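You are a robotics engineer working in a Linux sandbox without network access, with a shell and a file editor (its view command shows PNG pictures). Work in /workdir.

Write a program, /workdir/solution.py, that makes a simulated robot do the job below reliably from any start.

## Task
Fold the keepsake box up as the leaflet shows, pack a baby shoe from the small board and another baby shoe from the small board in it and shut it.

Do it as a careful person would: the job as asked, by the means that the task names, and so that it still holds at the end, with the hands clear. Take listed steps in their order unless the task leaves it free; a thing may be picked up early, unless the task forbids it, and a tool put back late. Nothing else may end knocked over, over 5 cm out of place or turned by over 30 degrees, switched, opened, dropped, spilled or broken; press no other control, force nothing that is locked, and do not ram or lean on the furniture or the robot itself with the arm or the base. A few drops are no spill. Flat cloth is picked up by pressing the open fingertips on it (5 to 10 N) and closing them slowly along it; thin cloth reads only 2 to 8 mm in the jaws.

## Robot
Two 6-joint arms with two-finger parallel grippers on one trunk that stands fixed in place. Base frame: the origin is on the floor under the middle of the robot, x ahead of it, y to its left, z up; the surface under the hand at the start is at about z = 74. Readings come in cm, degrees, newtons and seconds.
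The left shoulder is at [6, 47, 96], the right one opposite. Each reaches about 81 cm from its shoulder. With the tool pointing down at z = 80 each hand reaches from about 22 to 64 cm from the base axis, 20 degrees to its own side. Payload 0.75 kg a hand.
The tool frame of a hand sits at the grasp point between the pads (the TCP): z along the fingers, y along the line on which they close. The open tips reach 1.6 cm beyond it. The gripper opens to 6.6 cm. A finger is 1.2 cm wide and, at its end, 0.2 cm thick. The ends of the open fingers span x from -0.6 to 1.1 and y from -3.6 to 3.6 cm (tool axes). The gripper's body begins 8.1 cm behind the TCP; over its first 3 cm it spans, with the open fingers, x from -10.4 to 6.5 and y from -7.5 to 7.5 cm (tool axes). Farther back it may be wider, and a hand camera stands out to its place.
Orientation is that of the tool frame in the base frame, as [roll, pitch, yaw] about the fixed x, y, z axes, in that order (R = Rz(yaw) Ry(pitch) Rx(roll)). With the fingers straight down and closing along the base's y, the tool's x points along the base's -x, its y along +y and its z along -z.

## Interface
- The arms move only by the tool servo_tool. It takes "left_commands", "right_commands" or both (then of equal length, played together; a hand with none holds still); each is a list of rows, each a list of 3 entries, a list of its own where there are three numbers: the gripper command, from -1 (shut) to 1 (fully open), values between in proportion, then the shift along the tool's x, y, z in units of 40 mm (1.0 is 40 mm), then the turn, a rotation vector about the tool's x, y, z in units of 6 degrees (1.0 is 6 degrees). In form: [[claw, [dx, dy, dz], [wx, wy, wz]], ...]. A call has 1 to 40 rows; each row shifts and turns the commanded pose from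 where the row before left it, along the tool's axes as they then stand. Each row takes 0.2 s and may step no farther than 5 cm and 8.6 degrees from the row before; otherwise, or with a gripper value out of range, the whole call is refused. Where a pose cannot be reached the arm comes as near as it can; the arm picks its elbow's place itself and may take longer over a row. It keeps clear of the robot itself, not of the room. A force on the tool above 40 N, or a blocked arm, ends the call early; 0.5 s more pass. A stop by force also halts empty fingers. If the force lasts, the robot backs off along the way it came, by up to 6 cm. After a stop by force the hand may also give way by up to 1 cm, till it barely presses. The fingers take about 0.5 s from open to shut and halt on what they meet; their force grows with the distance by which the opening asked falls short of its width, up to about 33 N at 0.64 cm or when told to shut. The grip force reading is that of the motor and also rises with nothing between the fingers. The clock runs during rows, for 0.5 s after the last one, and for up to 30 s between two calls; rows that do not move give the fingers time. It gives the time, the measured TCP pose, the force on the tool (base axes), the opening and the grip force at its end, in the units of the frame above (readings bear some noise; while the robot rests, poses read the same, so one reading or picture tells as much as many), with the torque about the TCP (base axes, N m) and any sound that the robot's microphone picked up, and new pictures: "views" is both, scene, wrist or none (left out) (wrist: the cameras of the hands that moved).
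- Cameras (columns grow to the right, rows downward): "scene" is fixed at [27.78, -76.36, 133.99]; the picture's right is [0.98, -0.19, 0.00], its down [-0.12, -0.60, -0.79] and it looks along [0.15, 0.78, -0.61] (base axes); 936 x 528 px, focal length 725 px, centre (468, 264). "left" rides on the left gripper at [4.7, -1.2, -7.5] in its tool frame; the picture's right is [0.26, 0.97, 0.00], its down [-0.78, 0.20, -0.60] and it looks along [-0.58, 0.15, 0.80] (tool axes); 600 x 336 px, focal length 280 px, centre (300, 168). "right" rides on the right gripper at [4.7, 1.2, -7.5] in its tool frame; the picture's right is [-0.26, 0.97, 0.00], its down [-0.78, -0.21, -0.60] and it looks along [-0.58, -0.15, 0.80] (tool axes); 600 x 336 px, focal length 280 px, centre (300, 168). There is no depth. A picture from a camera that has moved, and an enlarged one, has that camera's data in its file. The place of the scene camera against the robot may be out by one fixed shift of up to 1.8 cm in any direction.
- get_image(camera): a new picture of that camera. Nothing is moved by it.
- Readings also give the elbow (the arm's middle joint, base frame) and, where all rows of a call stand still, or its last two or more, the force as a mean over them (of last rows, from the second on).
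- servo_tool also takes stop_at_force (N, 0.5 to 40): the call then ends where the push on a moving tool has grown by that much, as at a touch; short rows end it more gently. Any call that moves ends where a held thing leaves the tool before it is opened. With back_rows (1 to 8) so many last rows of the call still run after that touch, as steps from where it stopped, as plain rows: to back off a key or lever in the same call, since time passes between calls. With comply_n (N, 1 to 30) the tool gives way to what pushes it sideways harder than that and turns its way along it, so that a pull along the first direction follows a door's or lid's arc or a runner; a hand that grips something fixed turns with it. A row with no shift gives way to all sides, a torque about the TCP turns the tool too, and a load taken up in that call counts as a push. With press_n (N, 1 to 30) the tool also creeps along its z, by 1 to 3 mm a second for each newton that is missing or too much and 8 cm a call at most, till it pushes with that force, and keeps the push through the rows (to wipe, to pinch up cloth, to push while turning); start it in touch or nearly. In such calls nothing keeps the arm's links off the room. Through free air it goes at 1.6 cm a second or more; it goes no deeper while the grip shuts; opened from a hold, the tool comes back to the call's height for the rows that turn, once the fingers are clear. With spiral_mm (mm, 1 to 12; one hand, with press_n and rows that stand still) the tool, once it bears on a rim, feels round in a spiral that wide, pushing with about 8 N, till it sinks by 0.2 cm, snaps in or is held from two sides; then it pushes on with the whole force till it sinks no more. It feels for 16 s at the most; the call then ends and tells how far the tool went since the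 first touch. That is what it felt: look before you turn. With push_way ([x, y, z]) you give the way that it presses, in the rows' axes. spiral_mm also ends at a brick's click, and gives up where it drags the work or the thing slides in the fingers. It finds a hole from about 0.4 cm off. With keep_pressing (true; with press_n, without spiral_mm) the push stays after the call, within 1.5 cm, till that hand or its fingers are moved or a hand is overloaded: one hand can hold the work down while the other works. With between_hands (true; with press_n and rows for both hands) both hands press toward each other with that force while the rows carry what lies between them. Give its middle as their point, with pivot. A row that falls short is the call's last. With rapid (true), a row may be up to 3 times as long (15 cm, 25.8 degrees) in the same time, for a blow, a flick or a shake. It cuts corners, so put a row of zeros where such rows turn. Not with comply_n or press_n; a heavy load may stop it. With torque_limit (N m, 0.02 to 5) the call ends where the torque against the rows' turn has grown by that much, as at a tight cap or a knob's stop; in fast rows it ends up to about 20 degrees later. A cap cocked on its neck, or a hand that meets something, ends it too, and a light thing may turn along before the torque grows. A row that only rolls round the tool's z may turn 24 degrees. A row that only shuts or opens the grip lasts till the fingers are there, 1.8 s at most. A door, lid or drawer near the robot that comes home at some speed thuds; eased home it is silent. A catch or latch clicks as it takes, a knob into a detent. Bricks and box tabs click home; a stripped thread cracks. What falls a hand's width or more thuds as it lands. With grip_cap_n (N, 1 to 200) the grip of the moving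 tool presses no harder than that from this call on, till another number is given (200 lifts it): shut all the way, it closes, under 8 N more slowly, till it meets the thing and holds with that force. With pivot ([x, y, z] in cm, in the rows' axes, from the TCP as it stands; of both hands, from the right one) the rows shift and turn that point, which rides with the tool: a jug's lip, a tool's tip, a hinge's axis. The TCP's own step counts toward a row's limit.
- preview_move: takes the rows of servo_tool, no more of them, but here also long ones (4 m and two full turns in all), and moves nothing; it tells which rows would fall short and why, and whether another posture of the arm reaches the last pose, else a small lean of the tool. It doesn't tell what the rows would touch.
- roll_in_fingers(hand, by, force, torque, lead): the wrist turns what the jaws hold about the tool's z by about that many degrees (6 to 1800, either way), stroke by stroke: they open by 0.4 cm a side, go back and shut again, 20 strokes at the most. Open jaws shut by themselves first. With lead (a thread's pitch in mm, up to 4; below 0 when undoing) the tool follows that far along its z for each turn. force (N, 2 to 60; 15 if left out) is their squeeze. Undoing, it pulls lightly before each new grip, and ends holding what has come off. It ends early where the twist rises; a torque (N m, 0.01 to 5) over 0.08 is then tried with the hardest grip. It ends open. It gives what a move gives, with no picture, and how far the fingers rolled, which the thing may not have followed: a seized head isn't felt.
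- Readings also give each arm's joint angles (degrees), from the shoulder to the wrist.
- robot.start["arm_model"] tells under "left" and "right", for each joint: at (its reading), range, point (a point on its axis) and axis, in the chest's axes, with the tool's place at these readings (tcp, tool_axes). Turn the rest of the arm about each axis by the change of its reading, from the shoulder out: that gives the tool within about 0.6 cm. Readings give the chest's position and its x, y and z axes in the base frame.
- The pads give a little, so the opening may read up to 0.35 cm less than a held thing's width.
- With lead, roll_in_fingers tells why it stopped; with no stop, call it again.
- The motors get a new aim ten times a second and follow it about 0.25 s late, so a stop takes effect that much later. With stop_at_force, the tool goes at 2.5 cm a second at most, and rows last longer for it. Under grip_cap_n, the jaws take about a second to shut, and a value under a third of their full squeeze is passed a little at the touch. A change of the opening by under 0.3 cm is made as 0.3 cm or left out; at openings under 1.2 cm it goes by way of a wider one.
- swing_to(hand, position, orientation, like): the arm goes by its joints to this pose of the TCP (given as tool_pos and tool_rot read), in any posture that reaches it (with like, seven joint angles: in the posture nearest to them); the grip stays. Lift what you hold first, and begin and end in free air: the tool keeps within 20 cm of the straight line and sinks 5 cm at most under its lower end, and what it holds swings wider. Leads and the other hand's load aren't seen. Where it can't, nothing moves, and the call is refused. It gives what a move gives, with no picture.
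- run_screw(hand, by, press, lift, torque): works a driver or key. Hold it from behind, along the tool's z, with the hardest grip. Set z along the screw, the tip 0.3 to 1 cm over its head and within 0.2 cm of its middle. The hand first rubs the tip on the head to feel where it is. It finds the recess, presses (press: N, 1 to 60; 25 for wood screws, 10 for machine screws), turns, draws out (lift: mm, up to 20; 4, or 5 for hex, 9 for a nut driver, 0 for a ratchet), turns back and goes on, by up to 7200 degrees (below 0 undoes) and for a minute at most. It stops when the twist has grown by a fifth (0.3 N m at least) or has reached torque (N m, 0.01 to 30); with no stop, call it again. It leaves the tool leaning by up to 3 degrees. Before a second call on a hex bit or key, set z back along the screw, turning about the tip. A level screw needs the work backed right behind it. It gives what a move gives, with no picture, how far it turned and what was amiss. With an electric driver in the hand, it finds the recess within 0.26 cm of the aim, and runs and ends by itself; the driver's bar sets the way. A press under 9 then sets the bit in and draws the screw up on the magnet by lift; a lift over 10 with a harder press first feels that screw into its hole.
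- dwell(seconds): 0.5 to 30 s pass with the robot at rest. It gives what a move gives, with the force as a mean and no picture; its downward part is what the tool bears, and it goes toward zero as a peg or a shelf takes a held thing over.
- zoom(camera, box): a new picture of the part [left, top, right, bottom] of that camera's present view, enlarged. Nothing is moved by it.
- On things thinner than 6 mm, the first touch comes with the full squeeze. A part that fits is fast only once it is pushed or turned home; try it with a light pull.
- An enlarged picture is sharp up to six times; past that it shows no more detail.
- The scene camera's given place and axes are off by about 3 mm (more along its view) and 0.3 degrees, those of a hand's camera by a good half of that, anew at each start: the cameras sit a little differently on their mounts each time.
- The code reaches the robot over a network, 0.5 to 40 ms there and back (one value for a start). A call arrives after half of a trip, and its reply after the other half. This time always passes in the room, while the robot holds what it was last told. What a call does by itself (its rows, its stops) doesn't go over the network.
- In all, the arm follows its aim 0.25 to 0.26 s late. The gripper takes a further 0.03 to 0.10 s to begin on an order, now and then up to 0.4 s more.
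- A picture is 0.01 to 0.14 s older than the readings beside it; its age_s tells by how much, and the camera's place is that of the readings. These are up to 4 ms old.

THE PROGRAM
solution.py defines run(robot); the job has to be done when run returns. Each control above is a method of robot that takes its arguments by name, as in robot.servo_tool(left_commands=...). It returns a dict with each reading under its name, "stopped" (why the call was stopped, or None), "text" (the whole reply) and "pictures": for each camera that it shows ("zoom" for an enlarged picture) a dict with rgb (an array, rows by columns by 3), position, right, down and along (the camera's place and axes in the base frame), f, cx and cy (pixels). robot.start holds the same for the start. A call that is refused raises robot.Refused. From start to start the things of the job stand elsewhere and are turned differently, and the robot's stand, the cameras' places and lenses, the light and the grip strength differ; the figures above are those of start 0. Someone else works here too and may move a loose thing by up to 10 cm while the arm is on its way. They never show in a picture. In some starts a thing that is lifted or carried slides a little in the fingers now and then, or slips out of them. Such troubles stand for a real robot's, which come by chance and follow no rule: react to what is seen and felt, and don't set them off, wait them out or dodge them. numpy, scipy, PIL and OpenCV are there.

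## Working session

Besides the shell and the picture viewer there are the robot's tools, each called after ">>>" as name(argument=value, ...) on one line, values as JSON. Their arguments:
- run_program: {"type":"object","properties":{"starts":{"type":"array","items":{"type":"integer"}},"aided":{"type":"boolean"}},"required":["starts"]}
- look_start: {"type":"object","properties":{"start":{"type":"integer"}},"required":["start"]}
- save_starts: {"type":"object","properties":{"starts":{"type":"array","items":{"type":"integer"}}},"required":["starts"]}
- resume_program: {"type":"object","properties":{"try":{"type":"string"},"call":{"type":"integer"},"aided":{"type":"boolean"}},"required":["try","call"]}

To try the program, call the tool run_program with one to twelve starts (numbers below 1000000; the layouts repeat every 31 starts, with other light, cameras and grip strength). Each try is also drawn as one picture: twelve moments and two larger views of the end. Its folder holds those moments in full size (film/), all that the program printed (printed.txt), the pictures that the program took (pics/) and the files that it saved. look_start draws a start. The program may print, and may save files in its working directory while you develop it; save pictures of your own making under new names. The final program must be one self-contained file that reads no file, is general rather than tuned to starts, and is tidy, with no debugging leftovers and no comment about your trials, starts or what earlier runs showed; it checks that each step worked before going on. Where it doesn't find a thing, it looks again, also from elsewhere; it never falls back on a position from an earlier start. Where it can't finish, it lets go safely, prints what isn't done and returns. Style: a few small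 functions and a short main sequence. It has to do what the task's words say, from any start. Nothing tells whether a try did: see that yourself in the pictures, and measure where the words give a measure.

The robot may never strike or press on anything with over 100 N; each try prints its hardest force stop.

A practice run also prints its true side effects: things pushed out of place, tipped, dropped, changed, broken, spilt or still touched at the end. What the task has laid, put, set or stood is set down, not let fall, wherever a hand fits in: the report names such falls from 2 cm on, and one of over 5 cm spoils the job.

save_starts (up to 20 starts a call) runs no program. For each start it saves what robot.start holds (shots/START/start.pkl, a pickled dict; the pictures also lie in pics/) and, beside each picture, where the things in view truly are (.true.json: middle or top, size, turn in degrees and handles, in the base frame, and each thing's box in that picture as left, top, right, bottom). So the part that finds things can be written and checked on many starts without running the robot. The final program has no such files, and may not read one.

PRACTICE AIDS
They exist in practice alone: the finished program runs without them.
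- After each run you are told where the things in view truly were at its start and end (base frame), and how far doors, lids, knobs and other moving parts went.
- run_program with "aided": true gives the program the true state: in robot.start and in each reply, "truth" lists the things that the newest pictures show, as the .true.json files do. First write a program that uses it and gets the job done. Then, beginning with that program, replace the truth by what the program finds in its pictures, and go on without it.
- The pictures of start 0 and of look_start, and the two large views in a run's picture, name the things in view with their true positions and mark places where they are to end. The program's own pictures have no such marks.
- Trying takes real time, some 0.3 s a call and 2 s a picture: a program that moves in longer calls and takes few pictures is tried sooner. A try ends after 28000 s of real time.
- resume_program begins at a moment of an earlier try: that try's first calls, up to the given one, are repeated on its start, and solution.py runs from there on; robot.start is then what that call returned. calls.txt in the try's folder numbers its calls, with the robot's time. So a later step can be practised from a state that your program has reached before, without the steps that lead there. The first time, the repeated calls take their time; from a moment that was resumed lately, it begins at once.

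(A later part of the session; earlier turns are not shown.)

```bash
cd /workdir; cat src/steps.py
```

```text
# ---------------------------------------------------------------- basic moves

def between(stages):
    """The moves that lead through a table of stages, whose last column counts them."""
    return [row[:-1] for a, b in zip(stages, stages[1:]) for row in np.linspace(a, b, b[-1] + 1)[1:]]


def hover(arm, G, width, height=8):
    """Queue a move to a place above the pose G."""
    return arm.swing(pose(height * UP) @ G, width)


def approach(rig, box, arm, target, width, height=8):
    """Hover over the pose that target() gives, and give that pose as it is after a last look."""
    hover(arm, target(), width, height).go()
    if all(each.free for each in rig.arms):
        confirm(rig, box)
    return target()


def withdraw(arm, height=8):
    """Queue a move off the work, straight up."""
    arm.shift(apply(arm.pose(), TIP) - apply(arm.goal(), TIP), load=0)
    arm.free, arm.lead = True, np.zeros(3)
    return arm.shift(height * UP, step=1.5)


def let_go(rig):
    """Drop the moves that are queued, and open the jaws of the hands that are at work."""
    for arm in rig.arms:
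        arm.reset()
    for arm in rig.arms:
        if not arm.free:
            with suppress(Failure):
                arm.stay(width=max(arm.width, 3), rows=3).go()


def part_hands(rig):
    """Lift the hands, one at a time, away from the work, the trunk and each other."""
    let_go(rig)
    for arm in rig.arms:
        with suppress(Failure):
            rise = np.clip(TABLE + 21 - arm.pose()[2, 3], 0, 8)
            withdraw(arm, rise).shift([np.clip(32 - arm.pose()[0, 3], 0, 4), 4 * arm.sign, rise]).go()
        arm.reset()


def stand_back(rig, box, *names):
    """Take both hands off the work and look at it, if need be from several places."""
    for aside in (0, 5 * UP + 4 * X, 5 * UP - 4 * X, 0):
        try:
            for arm in rig.arms:
                park(arm if arm.free else withdraw(arm), box, aside)
            rig.go()
            return look(rig, box, *names)
        except Failure as trouble:
            note('TROUBLE in stand_back', trouble)
            part_hands(rig)
            search(box, hand_views(rig), [box.place + [x, y, 0] for x in (-10, 0, 10) for y in (-10, 0, 10)])
    raise Failure('the box was not found again')


def press(arm, G, force):
    """Queue a gentle landing at the pose G that ends with the given push."""
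    arm.free = False
    arm.to(pose(1.5 * UP) @ G, step=2).to(pose(.1 * UP) @ G, step=.5)
    return arm.stay(load=-force * UP, rows=3)


def touching(arm, p):
    """Pose of the shut fingertips at p, leaning toward the shoulder as far as the reach demands."""
    home = (arm.chain.points[1] - p) * [1, 1, 0]
    return tool(p, leaning(home, np.interp(np.linalg.norm(home), [46, 54, 64], [0, 20, 31]), home))


def hold(rig, box, arm, spot, lean=None, force=13):
    """Press the shut fingertips on a spot of the flat card; with a lean, they leave room for the other hand."""
    def target():
        B = box.frame()
        p, side = apply(B, [*spot, CARD]), arm.sign * B[:3, 1]
        return touching(arm, p) if lean is None else tool(p, leaning(side, lean, -side))
    press(arm, approach(rig, box, arm, target, 0), force).go()


def at_front(box, p, lean, offset=0):
    """Pose of the left hand that reaches the point p from the front of the box."""
    outward = box.frame()[:3, 1]
    return tool(p, leaning(outward, lean, -outward), offset)


def hold_wall(rig, box, lean, force):
    """Press the left hand's fingertips on top of the doubled front wall."""
    G = approach(rig, box, rig.left, lambda: at_front(box, apply(box.frame(), [0, 7.4, 6]), lean), 0)
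    press(rig.left, G, force).go()


def drag(rig, box, place):
    """Slide the flat box to a place under the fingertips of both hands."""
    halfway = placed(*(box.place + place) / 2)
    for arm, v in zip(rig.arms, (11, -19)):
        hold(rig, box, arm, (np.clip(36 - apply(halfway, v * Y)[0], -4, 4), v), force=11)
    spots = [apply(np.linalg.inv(box.frame()) @ arm.pose(), TIP) for arm in rig.arms]
    start, change = box.place, place - box.place
    count = int(max(np.linalg.norm(change[:2]) / 3, abs(change[2]) / 8)) + 1
    for share in np.arange(1, count + 5) / count:
        box.place = start + min(share, 1) * change
        goals = apply(box.frame(), spots)
        for arm, p in zip(rig.arms, goals):
            arm.to(touching(arm, p + arm.lead), rows=4)
        rig.go()
        misses = [(p - apply(arm.pose(), TIP)) * [1, 1, 0] for arm, p in zip(rig.arms, goals)]
        note('drag', *misses, *[np.array(a.reading('ft_force')) for a in rig.arms], truth(rig.last).get('place'))
        if share >= 1 and np.abs(misses).max() < .3:
            break
        for arm, miss in zip(rig.arms, misses):
            arm.lead = np.clip(arm.lead + .8 * miss, -1.5, 1.5)


def carry(rig, box, place):
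    """Take a side wall in the jaws of the hand that reaches it best, and slide the box to a place."""
    def strain(choice):
        arm, grip = choice
        ends = [placed(*end) @ grip for end in (box.place, place)]
        return max(q[1] + 100 * miss + 30 * max(0, 28 - G[0, 3]) for G in ends for q, miss in [arm.chain.solve(G)])

    ACT = ['near wall', 'far wall', 'near back ear', 'near front ear']
    walls = [crease(name)[0] for name in ('far wall', 'near wall') if box.angles[name] > 70]
    arm, grip = min(((arm, tool(wall + [0, arm.sign * 1.5, 3.4], leaning(arm.sign * Y, 24, -arm.sign * Y)))
                     for arm in rig.arms for wall in walls), key=strain)
    if strain((arm, grip)) > 52 and np.linalg.norm(place[:2] - box.place[:2]) > 8:
        return carry(rig, box, (box.place + place) / 2)
    note('carry', arm.side, grip[0, 3], strain((arm, grip)), box.place, place)
    G = approach(rig, box, arm, lambda: box.frame() @ grip, 3.5, 6)
    arm.to(G, step=1.5).go()
    arm.free = False
    arm.to(G, width=0, rows=6)
    box.place = place
    arm.to(box.frame() @ grip, step=2, turn=3).stay(rows=2).go()
    arm.stay(width=3.5, rows=4).go()


def move_box(rig, box, place, slack=1):
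    """Bring the box to the place (x, y, yaw) at which the next step is within reach."""
    for count in range(7):
        if np.all(np.abs(box.place - place) < np.array([.8, 1.2, 3.5]) * (slack + count / 6)):
            return
        (carry if box.angles['far wall'] > 70 else drag)(rig, box, np.array(place, float))
        stand_back(rig, box)
    raise Failure('the box does not slide into place')


def insist(rig, box, action, done, what):
    """Repeat an action until the pictures show that it has worked."""
    for count in range(5):
        try:
            action(count)
        except Failure as trouble:
            note('TROUBLE', trouble)
            let_go(rig)
        if done():
            return
    raise Failure(what)


# ---------------------------------------------------------------- folding

# Stages of raising a panel: its angle; tilt, roll and yaw of the hand; push toward the crease; how far
# the fingertip is in from the edge and along it; and the number of moves.
WALK_UNDER = [(0, 4, 0, 11, 8, 0, 0, 0), (.6, 4, 0, 11, 8, 0, 0, 1), (1.15, 4, 24, 11, 8, 0, 0, 5),
              (1.15, 10, 24, -9, 8, 0, 0, 2), (1.15, 10, 4, -9, 8, 0, 0, 4), (1.15, 10, 4, 11, 8, 0, 0, 2),
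              (1.15, 14, 24, 11, 8, 0, 0, 4), (2.6, 14, 24, 0, 8, 0, 0, 2)]
LIFT = [(21, 17, 18, 0, 6, 0, 0, 4), (35, 17, 18, 0, 5, 0, 0, 2)]
SWING_UP = LIFT + [(55, 15, 20, 0, 2, .4, 0, 2), (90, 3, 24, 0, 0, 1, 1.2, 3)]
FLAP_UP = LIFT + [(55, 19, 14, 0, 2, .4, 0, 2), (95, 22, 8, 0, 0, 1, 0, 3)]
CURL_UP = [(15, 22, 16, 0, 5, 0, 0, 3), (40, 38, 12, 0, 2, .5, 0, 4), (100, 25, 8, 0, 0, 1, -4, 7), (178, 25, 0, 0, 0, 1, -4.5, 8)]
NARROWING = {'flap': ([50, 110], [OPEN, 3]), 'inner': ([110, 165], [OPEN, 4])}     # angles, and the opening at each
FRONT = ('front', 'top', 'inner')
LOCKED = {'front': 90, 'top': 81, 'inner': 99, 'far wall': 90, 'near wall': 90, 'far front ear': 90, 'near front ear': 90}


def springback(angle):
    """The angle at which a crease comes to rest after it was bent to the given one."""
    return max(0, .66 * angle - 10)


def curled(angle):
    """How a bend of the inner wall's edge is shared among the three creases of the front."""
    front = np.interp(angle, [0, 40, 100, 116, 150, 180], [0, 25, 85, 91, 91, 84])
    inner = np.interp(angle, [0, 40, 100, 116], [0, 7, 7, 12])
    return dict(front=front, top=angle - front - inner, inner=inner)


def raise_panel(box, arm, name, lean, along, stages):
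    """Walk one fingertip under the edge of a panel that lies on the table, and swing the panel up.

    The corners of the fingertip lift the cut edge in turn by friction, while the hand rolls toward `lean`
    and back, until the finger is under the card.
    """
    point, out, span = crease(name)
    edge = point + span * out + along * lean - CARD / 2 * UP
    B = box.frame()[:3, :3]
    upright = frame(-UP, -lean)
    outer = upright.T @ out / 2
    shares = curled if name == 'inner' else lambda angle: {name: angle}
    per_cm = 1 / (1 + .63 * (name == 'inner')) * 5.5 / span
    drop = gone = 0
    before = dict(box.angles)

    def opening():
        return np.interp(sum(box.angles[panel] for panel in shares(0)), *NARROWING.get(name, ([0], [OPEN])))

    def tip(T):
        return apply(T, TIP + opening() * outer) - abs(T[2, 0]) / 2 * UP

    def hand(angle, tilt, roll, yaw, inset, aside=0):
        box.angles.update(shares(angle))
        p = apply(box.frame(name), edge - inset * out + aside * lean) + (drop + max(0, angle - 90) / 400) * UP
        R = B @ rot(yaw * np.cross(lean, out)) @ rot(tilt * np.cross(UP, out)) @ rot(roll * np.cross(UP, lean)) @ upright
        return pose(p - tip(pose(0, R)), R)

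    start = sum(before[panel] for panel in shares(0))
    walk = [(angle * per_cm, *rest) for angle, *rest in WALK_UNDER]
    moves = between(walk + stages)
    if start < 4:
        G = hand(0, 4, 0, 11, -1)
        press(hover(arm, G, OPEN), G, 1.5).go(); log('down', arm, box, [name])
        drop = tip(arm.pose())[2] - TABLE
        arm.to(hand(0, 4, 0, 11, 0), load=-2 * B @ out - 2 * UP, step=.3).stay(load=-8 * B @ out - 2 * UP, rows=3)
        arm.stay(load=-8 * B @ out - 8 * UP, rows=4).go(); log('push', arm, box, list(shares(0)))
    else:
        moves = [[*move[:4], 0, max(move[5], .8), move[6]] for move in moves if move[0] > max(2, start - 20)]
        G = hand(*moves[0][:4], -1.5, moves[0][6])
        hover(arm, G, opening()).to(G, step=1.5).go()
    for angle, tilt, roll, yaw, push, inset, aside in moves:
        G = hand(angle, tilt, roll, yaw, inset + gone * min(1, push / 4), aside)
        R = box.frame(name)[:3, :3]
        load = R @ (np.interp(angle, [0, 40, 135, 150], [0, 4, 4, 4 if name == 'inner' else 13]) * UP - push * out)
        axes = [R[:, 2], R @ out] if angle > 90 and name != 'inner' else [R[:, 2]]
        arm.follow(G, axes, load=load, width=opening(), step=.8, turn=3, rows=2).go()
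        ahead = (push > 3) * (tip(G) - tip(arm.pose())) @ R @ out * (not FAKE)
        gone += .6 * ahead
        if ahead > .65 or gone > 1.5:
            log(f'LOST {angle:.1f} {tilt:.0f} {roll:.0f} {yaw:.0f} ahead{ahead:.2f} g{gone:.2f}', arm, box, list(shares(0)))
            box.angles.update(before)
            raise Failure(f'the finger slipped off the {name}')
        if VERB and angle<25: t=tip(arm.pose())-tip(G); print(f"{angle:.1f} t{tilt:.0f} r{roll:.0f} y{yaw:.0f} | a={truth(arm.rig.last).get(name,-9):.1f} z={tip(arm.pose())[2]-TABLE:.2f} dz={t[2]:.2f} dr={t@B@out:.2f} da={t@B@lean:.2f} g={gone:.2f} lead={arm.lead[2]:.2f} rot{rotvec(arm.pose()[:3,:3]@G[:3,:3].T)} F{np.array(arm.reading('ft_force'))}")
        if np.isclose(angle, walk[-1][0]) and name != 'inner':
            log(f'walked g{gone:.2f}', arm, box, [name])
            box.place[:2] -= (gone - .2) * (B @ out)[:2]
            gone = .2
    for _ in range(4 * (name != 'inner')):
        arm.follow(G, axes, rows=8).go()
    log(f'peak{angle:.0f} lead{arm.lead@R[:,2]:.2f} miss{(tip(arm.pose())-tip(G))@R[:,2]:.2f}', arm, box, list(shares(0)))
    peaks = shares(angle)
    for angle in np.linspace(angle, springback(angle) - 10 - 30 * (name == 'inner'), 7)[1:]:
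        arm.to(hand(angle, tilt, roll, 0, np.clip(angle / 60 - .7, 0, 1), aside), load=0, width=opening(), step=1.2)
    withdraw(arm).go()
    box.angles.update({panel: springback(peak) for panel, peak in peaks.items()})


def fold_wall(rig, box, side):
    left, right = rig.arms
    name = f'{side} wall'
    arm, other, place, spot = (right, left, [35, -9, 0], (0, 1.5)) if side == 'far' else (left, right, [40.5, -8.2, -12], (1, -2))

    def action(count):
        move_box(rig, box, place)
        hold(rig, box, other, spot, 30)
        confirm(rig, box)
        peak = 153 + 6 * (box.angles[name] > 60)
        raise_panel(box, arm, name, arm.sign * Y, 2, SWING_UP + [(peak, 6, 26, 0, 0, 1, 2, 7)])
        box.angles.update({ear: -18 for ear in EARS if ear.startswith(side)})

    def done():
        stand_back(rig, box, name)
        return box.angles[name] > 83

    insist(rig, box, action, done, f'the {name} is not up')


def turn_ear(box, arm, side, end, peak):
    """Take an ear in the jaws from above and turn it in about its crease."""
    s, e = (1 if side == 'far' else -1), (1 if end == 'front' else -1)
    name, wall = f'{side} {end} ear', f'{side} wall'
    start = max(0, box.angles[name])
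    grip = tool([s * 11.3, e * 12.1, CARD / 2], frame(-s * X, s * e * Y))
    astride = box.frame(name, start) @ pose(-.9 * UP) @ grip
    hover(arm, astride, OPEN, 6).to(astride, step=1.5).go(); log('around', arm, box, [name, wall])
    arm.free = False
    arm.to(box.frame(name, start) @ grip, width=0, rows=8).stay(rows=2).go(); log('clamp', arm, box, [name, wall])
    box.angles[wall] = 90 if wall in box.locked else 92.5
    for angle in np.linspace(start, peak, 20)[1:]:
        arm.to(box.frame(name, angle) @ grip, turn=8)
    arm.go(); arm.rig.wait(7); log(f'peak{peak:.0f}', arm, box, [name, wall])
    for angle in np.linspace(peak, springback(peak), 10)[1:]:
        arm.to(box.frame(name, angle) @ grip, turn=8)
    arm.stay(width=4, rows=3).go(); log('open', arm, box, [name, wall])
    box.angles.update({name: springback(peak), wall: 90})
    withdraw(arm, 6).go()


def fold_ear(rig, box, side, end):
    left, right = rig.arms
    name = f'{side} {end} ear'
    arm, other, spot = {'near back ear': (right, left, (0, 12)), 'near front ear': (left, right, (0, -12)),
                        'far front ear': (right, left, (-2.4, 18.5)), 'far back ear': (right, left, (-1.5, 12))}[name]

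    def action(count):
        move_box(rig, box, [38, -4.5, 0] if side == 'near' else [34.2, -16.6, 0])
        if 'front' in box.locked:
            hold_wall(rig, box, 40, 12)
        else:
            hold(rig, box, other, spot, 20 if side == 'near' else 28)
        confirm(rig, box)
        turn_ear(box, arm, side, end, 154)

    def done():
        stand_back(rig, box, name)
        return box.angles[name] > 76

    insist(rig, box, action, done, f'the {name} is not folded in')


ALL=['front', 'top', 'inner','far wall','near wall','far front ear','near front ear','far back ear','near back ear','tilt']


def roll_over(rig, box):
    """Turn the top of the front wall in over the ears and pinch it until its tabs click into the floor."""
    arm, B = rig.left, box.frame()
    outward = B[:3, 1]

    def jaws(front, top, inner, spot, backed, clear=0):
        box.angles.update(front=front, top=top, inner=inner)
        inside = apply(box.frame('inner'), [-4, spot, -clear])
        behind = apply(box.frame('front'), [-4, 8 + min(4, inside[2] - TABLE - np.interp(inner, [10, 60], [1, 0])), -.15])
        outside = backed * behind + (1 - backed) * (inside + 5.4 * outward - 3.6 * UP)
        across = unit(outside - inside)
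        R = rot(-np.interp(front + top + inner, [150, 230], [0, 10]) * across) @ frame(np.cross(across, B[:3, 0]), -B[:3, 0])
        return dict(G=tool((outside + inside) / 2, R), width=np.linalg.norm(outside - inside))

    found = [box.angles[name] for name in FRONT]
    first = jaws(*found, 18.6, 0, 1.5)
    hover(arm, first['G'], first['width'], 5).to(**first, step=1.5).go(); log('over', arm, box, ALL)
    stages = [  # angles of the three creases, spot on the inner wall, share of the outer finger, push inward and down, moves
        (*found, 18.6, 0, 0, 0, 0), (70, 60, 5, 18.6, 0, 2, 1, 2), (80, 75, 8, 18.6, 0, 3, 2, 2), (82, 85, 10, 18.6, 1, 3, 4, 2),
        (90, 88, 10, 18.6, 1, 4, 5, 2), (90, 95, 40, 18.8, 1, 2, 5, 3), (90, 97, 60, 19.2, 1, 0, 6, 3)]
    for *where, inward, down in between(stages):
        arm.follow(**jaws(*where), load=-inward * outward - down * UP, step=.7, turn=3).go()
        log(f'roll{np.array(where)} lead{arm.lead}', arm, box, ALL)
    G = tool(apply(B, [-4, 7.8, 1.1]), arm.goal()[:3, :3])
    for twist in (0, 0, 4, -4, 0):
        arm.to(G @ pose(0, rot(twist * UP)), width=0, load=6 * outward + 3 * UP, rows=6).go(); log('pinch', arm, box, ALL)
        if arm.reading('grip_width') < 1.15 and not twist:
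            break
    arm.stay(load=0, rows=3).go(grip_cap_n=7); log('light', arm, box, ALL)
    for down in (6, 10, 14, 18):
        if rig.clicks > 1 or apply(arm.pose(), TIP)[2] < TABLE + .5:
            break
        arm.stay(load=-down * UP, rows=4).go(); log('down', arm, box, ALL)
    arm.stay(width=4, load=0, rows=3).go(grip_cap_n=200); log('open', arm, box, ALL)
    box.angles.update(LOCKED if rig.clicks or FAKE else dict(front=60, top=70, inner=30))
    withdraw(arm, 7).go()


def fold_front(rig, box):
    left, right = rig.arms

    def steady(spot, lean):
        hold(rig, box, right, spot, lean); log('hold', right, box, ALL)
        confirm(rig, box); log('hold', right, box, ALL)

    def curl(count):
        move_box(rig, box, [35, -8.5, 0])
        steady((2.4, -1.8), 20)
        raise_panel(box, left, 'inner', X, 1, CURL_UP); log('hold', right, box, ALL)

    def is_curled():
        stand_back(rig, box, 'front', 'top')
        return box.angles['front'] > 30 or FAKE

    def latch(count):
        steady((2.4, -.5), 26)
        roll_over(rig, box); log('hold', right, box, ALL)

    def is_latched():
        stand_back(rig, box, *FRONT)
        return box.angles['front'] > 79

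    def seat(count):
        hold_wall(rig, box, 30, 12 + 3 * count); log('seat', left, box, ALL)

    def has_clicked():
        stand_back(rig, box)
        return rig.clicks or FAKE

    rig.clicks = 0
    insist(rig, box, curl, is_curled, 'the front wall is not up')
    insist(rig, box, latch, is_latched, 'the front wall is not rolled over')
    box.angles.update(LOCKED)
    box.locked.update(LOCKED)
    if rig.clicks < 2:
        insist(rig, box, seat, has_clicked, 'the tabs of the front wall have not clicked')


def fold_lid_edge(rig, box, name):
    left, right = rig.arms
    wing = SWING_UP + [(160, 6, 26, 0, 0, 1, 1.5, 7)]
    place, lean, stages, least = {'far wing': ([33, 7, 0], -Y, wing, 86), 'near wing': ([32.5, 5.4, 21], -Y, wing, 86),
                                  'flap': ([32, 6.5, 8], X, FLAP_UP, 42)}[name]

    def action(count):
        move_box(rig, box, place)
        hold(rig, box, left, (0, -18), 33, force=16)
        confirm(rig, box)
        raise_panel(box, right, name, lean, -.5, stages)

    def done():
        stand_back(rig, box, name)
        return box.angles[name] > least

    insist(rig, box, action, done, f'the {name} is not up')
    if name != 'flap':
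        box.angles[name] = min(box.angles[name], 97)
        box.locked.add(name)


def fold_tray(rig, box):
    for side in ('far', 'near'):
        fold_wall(rig, box, side)
    note('STAGE sides')
    for side, end in (('near', 'back'), ('near', 'front'), ('far', 'front'), ('far', 'back')):
        fold_ear(rig, box, side, end)
    note('STAGE ears')
    fold_front(rig, box)
    note('STAGE front')


def mend_back_ears(rig, box):
    """Fold a back ear in again if it has opened so far that it would jam the back wall."""
    stand_back(rig, box, 'far back ear', 'near back ear')
    for side in ('far', 'near'):
        if box.angles[f'{side} back ear'] < 88.5 or side == FORCE[0]:
            fold_ear(rig, box, side, 'back')
```

```bash
cd /workdir; for d in runs/078*; do echo "== $d"; grep -E "FORCE|TROUBLE|LOST|STOP|STAGE (shut|shoes)|SHORT|Not done|thud" $d/log.txt | grep -v "left the tool" | cut -c1-220; done
```

```text
== runs/078_start1
#20 FORCE ['far']
#688 TROUBLE the shoe is not in the jaws
#736 TROUBLE the shoe is not in the jaws
#769 STAGE shoes
#852 STAGE shut
== runs/078_start2
#20 FORCE ['']
#716 STAGE shoes
#799 STAGE shut
== runs/078_start22
#20 FORCE ['far']
#737 STAGE shoes
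#820 STAGE shut
== runs/078_start24
#20 FORCE ['far']
#712 STAGE shoes
#795 STAGE shut
== runs/078_start25
#20 FORCE ['far']
#505 LOST 1.4 13 19 11 ahead0.12 g1.50 [ -7.7 -23.    1.2] F[-5.7 -1.1 -4.1] w6.59 nwg=12 [33.1, 5.9, 23.0]
#505 TROUBLE the finger slipped off the near wing
#758 STAGE shoes
#841 STAGE shut
== runs/078_start26
#20 FORCE ['far']
#507 LOST 1.1 4 14 11 ahead1.56 g1.08 [ -7.5 -23.2   1.3] F[ 2.   2.9 -1.7] w6.6  [32.7, 5.9, 22.0]
#507 TROUBLE the finger slipped off the near wing
#779 STAGE shoes
#862 STAGE shut
== runs/078_start27
#20 FORCE ['near']
#332 LOST 27.5 30 14 0 ahead0.46 g1.51 [ 0.8 14.4  5.7] F[ 3.9  0.2 -1.1] w6.6 inner=9 top=10 front=17 [35.3, -8.8, -1.0]
#332 TROUBLE the finger slipped off the inner
SHORT 334 right hand out of reach, approached as far as the arm can: row 1 (row 1: the arm can't take that pose from this posture; short by 0.0 cm and 3.0 degrees)
#751 STAGE shoes
#834 STAGE shut
== runs/078_start28
#20 FORCE ['far']
#318 LOST 27.5 30 14 0 ahead0.53 g1.63 [ 1.1 14.3  5.6] F[ 3.8  0.2 -2.3] w6.6 inner=9 top=10 front=16 [35.4, -8.5, 1.0]
#318 TROUBLE the finger slipped off the inner
#367 LOST 15.0 22 16 0 ahead0.35 g1.52 [ 0.9 14.9  3.6] F[ 4.2  0.5 -1.1] w6.6 inner=5 top=5 front=14 [35.4, -8.4, 1.0]
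#367 TROUBLE the finger slipped off the inner
SHORT 369 right hand out of reach, approached as far as the arm can: row 1 (row 1: the arm can't take that pose from this posture; short by 0.0 cm and 3.0 degrees)
#786 STAGE shoes
#869 STAGE shut
== runs/078_start29
#20 FORCE ['far']
#503 LOST 2.2 14 24 6 ahead0.14 g1.58 [ -7.6 -22.8   1.3] F[-9.  -6.1  1.4] w6.59 nwg=13 [32.5, 5.9, 24.0]
#503 TROUBLE the finger slipped off the near wing
#547 LOST 1.4 12 14 11 ahead0.06 g1.53 [ -7.7 -23.1   1.1] F[-6.  -2.7 -3.3] w6.59 nwg=12 [32.8, 5.9, 25.0]
#547 TROUBLE the finger slipped off the near wing
STOP 575 stopped in row 3 (right hand): the force on the tool passed its limit at 51 N (the readings are from after the stop); the commanded pose is now the me
#575 TROUBLE a move was stopped: stopped in row 3 (right hand): the force on the tool passed its limit at 51 N (the readings are from after the stop); the commanded pose is now the measured one
#805 STAGE shoes
#888 STAGE shut
== runs/078_start30
#20 FORCE ['']
STOP 53 stopped in row 4 (right hand): the force on the tool passed its limit at 40 N (the readings are from after the stop); the commanded pose is now the me
#53 TROUBLE a move was stopped: stopped in row 4 (right hand): the force on the tool passed its limit at 40 N (the readings are from after the stop); the commanded pose is now the measured one
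#661 STAGE shoes
#744 STAGE shut
== runs/078_start4
#20 FORCE ['far']
#501 LOST 2.2 14 24 6 ahead0.08 g1.50 [ -7.7 -22.4   1.1] F[-9.9 -4.2 -1. ] w6.6 nwg=12 [32.6, 5.7, 23.0]
#501 TROUBLE the finger slipped off the near wing
#773 STAGE shoes
#856 STAGE shut
== runs/078_start9
#20 FORCE ['far']
#152 LOST 1.1 14 24 11 ahead0.08 g1.52 [-9.   2.9  1.2] F[-6.  -0.7 -3.7] w6.6 nw=10 [41.6, -8.6, -15.0]
#152 TROUBLE the finger slipped off the near wall
#768 STAGE shoes
#851 STAGE shut
```

```bash
cd /workdir; cat src/shoes.py src/lid.py
```

```text
# ---------------------------------------------------------------- the shoes

SLOTS = (-3.6, 2.)      # where the shoes lie across the box
SHOE_MIDDLE = TABLE + 2.3
SHOE_LENGTH = 11.1
LIFT_OFF = .5


def nearest_shoe(view, outline):
    """Middle and long axis of the shoe at the camera's end of an outline, into which a second shoe may merge."""
    for _ in range(3):
        hull = cv2.moments(cv2.convexHull(outline[:, :2].astype(np.float32)))
        R = rot(np.degrees(np.arctan2(2 * hull['mu11'], hull['mu20'] - hull['mu02']) / 2) * UP)
        if R[:, 0] @ (outline.mean(0) - view.camera[:3, 3]) < 0:
            R = R @ rot(180 * UP)
        outline = outline[outline @ R[:, 0] < np.min(outline @ R[:, 0]) + SHOE_LENGTH]
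    low, high = np.min(outline @ R, 0), np.max(outline @ R, 0)
    middle = R @ (low + high) / 2
    beyond = middle - ((high - low)[0] / 2 + .5) * R[:, 0]
    whole = sample(np.ones(view.pink.shape), view.pixels(beyond[None]))[0]
    return middle if whole else (middle + beyond) / 2, R[:, 0]


def shoes_in(view, box, filled):
    """Middle and long axis of each shoe in a picture, apart from those in the filled slots."""
    x, y = np.meshgrid(np.arange(15, 70, .2), np.arange(-20, 55, .2), indexing='ij')
    points = np.stack([x, y, np.full(x.shape, SHOE_MIDDLE)], -1)
    u, v, _ = np.moveaxis(apply(np.linalg.inv(box.frame()), points), -1, 0)
    pink = (sample(view.pink, view.pixels(points)) > .5) & ((points - view.camera[:3, 3]) @ view.camera[:3, 2] > 2)
    for slot in filled:
        pink &= (np.abs(u) > 7.5) | (np.abs(v - slot) > 3.1)
    pink = cv2.morphologyEx(pink.astype(np.uint8), cv2.MORPH_CLOSE, np.ones((5, 5), np.uint8))
    outlines = cv2.findContours(pink, cv2.RETR_EXTERNAL, cv2.CHAIN_APPROX_NONE)[0]
    return [nearest_shoe(view, points[outline[:, 0, 1], outline[:, 0, 0]])
            for outline in outlines if cv2.contourArea(cv2.convexHull(outline)) * .2 ** 2 > 10]


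def shoe_grip(arm, middle, axis):
    """The pose that grips a shoe across its middle, leaning along it as far as the reach demands."""
    home = (arm.chain.points[1] - middle) * [1, 1, 0]
    side = axis * np.sign(axis @ (unit(home) - X))
    lean = np.interp(np.linalg.norm(home), [50, 62], [0, 25]) * (side @ unit(home))
    return tool(middle - .5 * UP, leaning(side, lean, side)), side


def overlook(rig, box, G, height, filled):
    """The shoes that the left hand sees from above and a little behind the pose G."""
    rig.left.swing(G @ pose([3 + height / 3, 0, -height]), OPEN).go()
    rig.wait(.5)
    view = View(rig.picture('left'), rig.left)
    shoes = shoes_in(view, box, filled)
    keep(f'shoe{rig.robot.n:04d}', [view], got=(box.place, dict(box.angles)), truth=dict(rig.robot.known), shoes=rig.robot.shoes)
    note('shoes', *[f"{m[:2]} {np.degrees(np.arctan(a[1] / a[0])):.0f} |" for m, a in shoes], 'true', rig.robot.shoes)
    return shoes


def find_shoe(rig, box, filled, shoes):
    """Look round for a shoe that is not packed yet, unless some are in sight, and follow it till the hand is over it."""
    arm = rig.left
    for x, y, side in ((36, 26, -X), (47, 30, -X), (38, 34, Y), (34, 14, -X), (30, 40, -X), (44, 14, Y), (36, 26, -X)):
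        shoes = shoes or overlook(rig, box, tool([x, y, TABLE], frame(-UP, side)), 20, filled)
        for height in (14, 7, 7, 7, 7):
            if not shoes:
                break
            middle, axis = min(shoes, key=lambda shoe: np.linalg.norm(shoe[0] - apply(arm.pose(), TIP)))
            shoes = overlook(rig, box, shoe_grip(arm, middle, axis)[0], height, filled)
            for shoe in shoes:
                if height < 10 and np.linalg.norm(shoe[0] - middle) < 1.5:
                    return shoe
    raise Failure('no shoe was found')


def take_shoe(arm, G):
    """Feel with the open fingers for what a shoe stands on and grip it just above that; gives the pose of the grip."""
    arm.to(pose(3.5 * UP) @ G).go()
    arm.free = False
    arm.to(G, step=1).to(pose(-1.4 * UP) @ G, width=5.5, step=.4).stay(load=-5 * UP, rows=3).go(); log('floor', arm, RIG[1], ['x'])
    G = pose((arm.pose()[2, 3] + LIFT_OFF - G[2, 3]) * UP) @ G
    arm.to(G, load=0, rows=3).go(); log('around', arm, RIG[1], ['x'])
    arm.to(G, width=0, rows=7).go(); log('grip', arm, RIG[1], ['x']); note(apply(arm.pose(), TIP) - apply(G, TIP), arm.reading('grasp_force'))
    return G


def put_shoe(rig, box, middle, axis, slot):
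    """Take a shoe across its middle and set it down in a slot of the box."""
    arm = rig.left
    G, side = shoe_grip(arm, middle, axis)
    G = take_shoe(arm, G)
    in_hand = np.linalg.inv(pose(middle, np.column_stack([-side, np.cross(side, UP), UP]))) @ G

    def held():
        return arm.reading('grip_width') > 1.2 and arm.reading('grasp_force') > 5

    def carried(G, **how):
        if not (held() and arm.to(G, **how).go() and held()):
            raise Failure('the shoe is not in the jaws')
        log('carried', arm, box, ['x']); note(apply(arm.pose(), TIP) - apply(G, TIP), rig.robot.shoes)

    def target(height):
        return box.frame() @ pose([0, slot, SHOE_MIDDLE - TABLE + height]) @ in_hand

    try:
        carried(pose(7.5 * UP) @ G, step=1.5)
        carried(target(7.4))
        look(rig, box)
        carried(target(7.1))
        carried(target(1.1), step=1.2)
        carried(target(-.2), step=.4)
    except Failure:
        arm.reset()
        if held():
            arm.shift((G[2, 3] + 8 - arm.goal()[2, 3]) * UP).to(pose(8 * UP) @ G).to(G, step=1).go()
        raise
    finally:
        if held():
            arm.stay(width=max(arm.reading('grip_width'), 3) + 1.3, rows=2).stay(rows=3).go(); log('open', arm, box, ['x'])
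        withdraw(arm, 7).go()


def pack_shoe(rig, box, slot, filled):
    stray = []

    def action(count):
        move_box(rig, box, [33, 5, 6], 3)
        put_shoe(rig, box, *find_shoe(rig, box, filled, stray), slot)

    def done():
        stand_back(rig, box)
        B = box.frame()
        stray[:] = overlook(rig, box, tool(apply(B, [0, slot, 2]), frame(-UP, -B[:3, 0])), 14, filled)
        return any(np.all(np.abs(apply(np.linalg.inv(B), shoe[0])[:2] - [0, slot]) < [2, 1.4])
                   and abs(shoe[1] @ B[:3, 0]) > .9 for shoe in stray)

    insist(rig, box, action, done, 'a shoe is not packed')


# ---------------------------------------------------------------- the lid

LID = ['back', 'lid', 'flap', 'far wing', 'near wing', 'far wall', 'near wall', 'far back ear', 'near back ear', 'tilt']


def swung(box, angle):
    """Share a whole turn of the lid between its two creases."""
    back = min(max(.55 * angle, angle - 14), 90)
    box.angles.update(back=back, lid=angle - back)


def lift_lid(rig, box):
    """Lift the lid by its flap, so that it stays clear of the table."""
    arm, grip = rig.right, tool([0, -31, CARD / 2], frame(Y, -X)); ACT = ['flap', 'top', 'inner', 'front']
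    G = box.frame('flap') @ grip
    arm.swing(G @ pose(-6 * UP), 4).to(G, step=1.5).go()
    arm.free = False
    arm.to(G, width=0, rows=6).go(); log('clamp', arm, box, LID)
    for angles in (np.linspace(0, 75, 14)[1:], np.linspace(70, 35, 6)):
        for angle in angles:
            swung(box, angle)
            arm.to(box.frame('flap') @ grip)
        arm.stay(rows=5).go(); log('lift', arm, box, LID)
    arm.stay(width=5, rows=3).go()
    arm.free = True
    park(arm.shift(-6 * arm.goal()[:3, 2]), box).go()
    box.angles.update(back=22, lid=0)
    look(rig, box, 'back')
    if box.angles['back'] < 12:
        raise Failure('the lid was not lifted')


def push_lid_over(rig, box):
    """Push the lid up and over with the right hand, which ends with one finger on it and one against the back wall."""
    left, right = rig.arms
    B = box.frame(); ACT = ['lid', 'back', 'top', 'inner', 'front']

    def behind(p, lean, width):
        return dict(G=tool(p, B[:3, :3] @ leaning(-Y, lean, -X), width / 2 * Y), width=width)

    def on_lid(angle, clear=0):
        swung(box, angle)
        p = apply(box.frame('lid'), [0, np.interp(angle, [30, 65, 132], [-27.5, -27, -20.7]), -.1 - clear])
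        return behind(p, np.interp(angle, [30, 80, 132], [40, 30, 34]), np.interp(angle, [70, 115], [0, OPEN]))

    start = box.angles['back'] + box.angles['lid']
    start = min(start, 12 + start / 2)
    G = on_lid(start, 1)['G']
    hover(right, pose(-4 * B[:3, 1]) @ G, 0, 9).shift(-9 * UP).to(G).go(); log('behind', right, box, LID)
    right.free = False
    for angles in np.array_split(np.linspace(start, 132, 24)[1:], 8):
        for angle in angles:
            right.to(**on_lid(angle), step=1.5)
        right.go(); log(f'pushing{angle:.0f} lag{gap(right.pose(), right.goal())[0]:.2f}', right, box, LID)
        if gap(right.pose(), right.goal())[0] > 2:
            raise Failure('the back wall is jammed')
    right.stay(load=-2 * UP, rows=2).go(); log('push', right, box, LID)
    park(withdraw(left, 1.5).shift(7 * B[:3, 1] + 3 * UP), box).go(); log('left off', right, box, LID)
    p = apply(B, [0, -3.3, 8.75])
    right.to(**behind(p, 34, OPEN), step=.5).to(**behind(p, 44, 6.25), rows=4).go(); log('lowered', right, box, LID)
    box.angles['lid'] = 60
    look(rig, box, 'lid')


def tuck_flap(box, left, right, extra):
    """Bend the flap in with the left hand while the right one lowers the lid."""
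    start, G = box.angles['lid'], right.goal(); ACT = ['flap', 'lid', 'back', 'top', 'inner', 'front']

    def on_flap(lid, flap, at, clear=0):
        box.angles.update(back=90, lid=max(lid, start), flap=flap + extra)
        return at_front(box, apply(box.frame('flap'), [0, -28.97 - at, -clear]), 35, X / 2)

    left.swing(on_flap(0, 45, 2.7, 5), 0).to(on_flap(0, 45, 2.7, 2), step=1.5).go(); log('front', left, box, LID)
    stages = [  # angles of the lid and the flap, distance of the finger from their crease, push, moves
        (59, 45, 2.7, 0, 0), (59, 85, 2.6, 2, 3), (62, 107, 2.7, 3, 3), (73, 107, 2.8, 3, 3), (79, 102, 1.8, 3, 2)]
    for lid, flap, at, push in between(stages):
        left.follow(on_flap(lid, flap, at), load=push * box.frame('flap')[:3, 2], step=.7, rows=3)
        before, after = 4.4 / np.tan(np.radians([start, box.angles['lid']]))
        right.to(pose((after - before) * UP) @ G, rows=3).go()
        log(f'tuck{lid:.0f},{flap:.0f} lead{left.lead}', left, box, LID)
    left.shift(3 * box.frame()[:3, 1] + UP, load=0, step=1).go()
    withdraw(left, 3)


def flap_is_in(rig, box):
    """Look down on the front wall, over which a flap that has missed the box would jut out."""
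    B = box.frame()
    rig.left.to(at_front(box, apply(B, [0, 10, 16]), 25), width=OPEN).go(); log('left off', rig.right, box, LID)
    rig.wait(.5)
    if FAKE==1: return True
    view = View(rig.picture('left'), rig.left)
    spots = view.pixels(apply(B, [[u, 9.3, 6] for u in np.linspace(-5, 5, 21)]))
    keep(f'flap{rig.robot.n:04d}', [view], got=(box.place, dict(box.angles)), truth=dict(rig.robot.known)); note('flap out', sample(view.card, spots).mean(), sample(view.wood, spots).mean())
    return sample(view.card, spots).sum() <= sample(view.wood, spots).sum()


def press_lid(rig, box):
    left, right = rig.arms; ACT = ['flap', 'lid', 'back', 'top', 'inner', 'front']
    G = at_front(box, apply(box.frame(), [0, 5.5, 5.95]), 35)
    left.to(pose(4 * UP) @ G, width=0)
    for _ in range(3):
        left.follow(G, [UP], load=-2 * UP, step=.5, rows=4).go(); log('press', left, box, LID)
    park(withdraw(right), box).go(); log('press', left, box, LID)
    box.angles.update(back=88, lid=92, flap=88)
    stand_back(rig, box)
    rig.wait(5)
    look(rig, box, 'back', 'lid'); log('shut', None, box, LID)


def shut_lid(rig, box):
    left, right = rig.arms

    def bring_over(count):
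        stand_back(rig, box, *['back', 'lid'] * (count > 0))
        if box.angles['back'] < 12:
            move_box(rig, box, [35, -5, 0])
        hold_wall(rig, box, 45, 8)
        confirm(rig, box); log('hold', left, box, LID)
        if box.angles['back'] < 12:
            lift_lid(rig, box)
        push_lid_over(rig, box)

    def tuck(count):
        if count:
            park(left, box)
            right.to(astride, step=.5).go(); log('raised', right, box, LID)
            box.angles['flap'] = 58
            look(rig, box, 'lid')
        if 45 < box.angles['lid'] < 72:
            tuck_flap(box, left, right, 3 * count)

    insist(rig, box, bring_over, lambda: 45 < box.angles['lid'] < 72, 'the lid is not over the box')
    astride = right.goal()
    insist(rig, box, tuck, lambda: flap_is_in(rig, box), 'the flap is not tucked in')
    press_lid(rig, box)
    if box.angles['back'] + box.angles['lid'] < 172:
        raise Failure('the lid does not stay shut')
```

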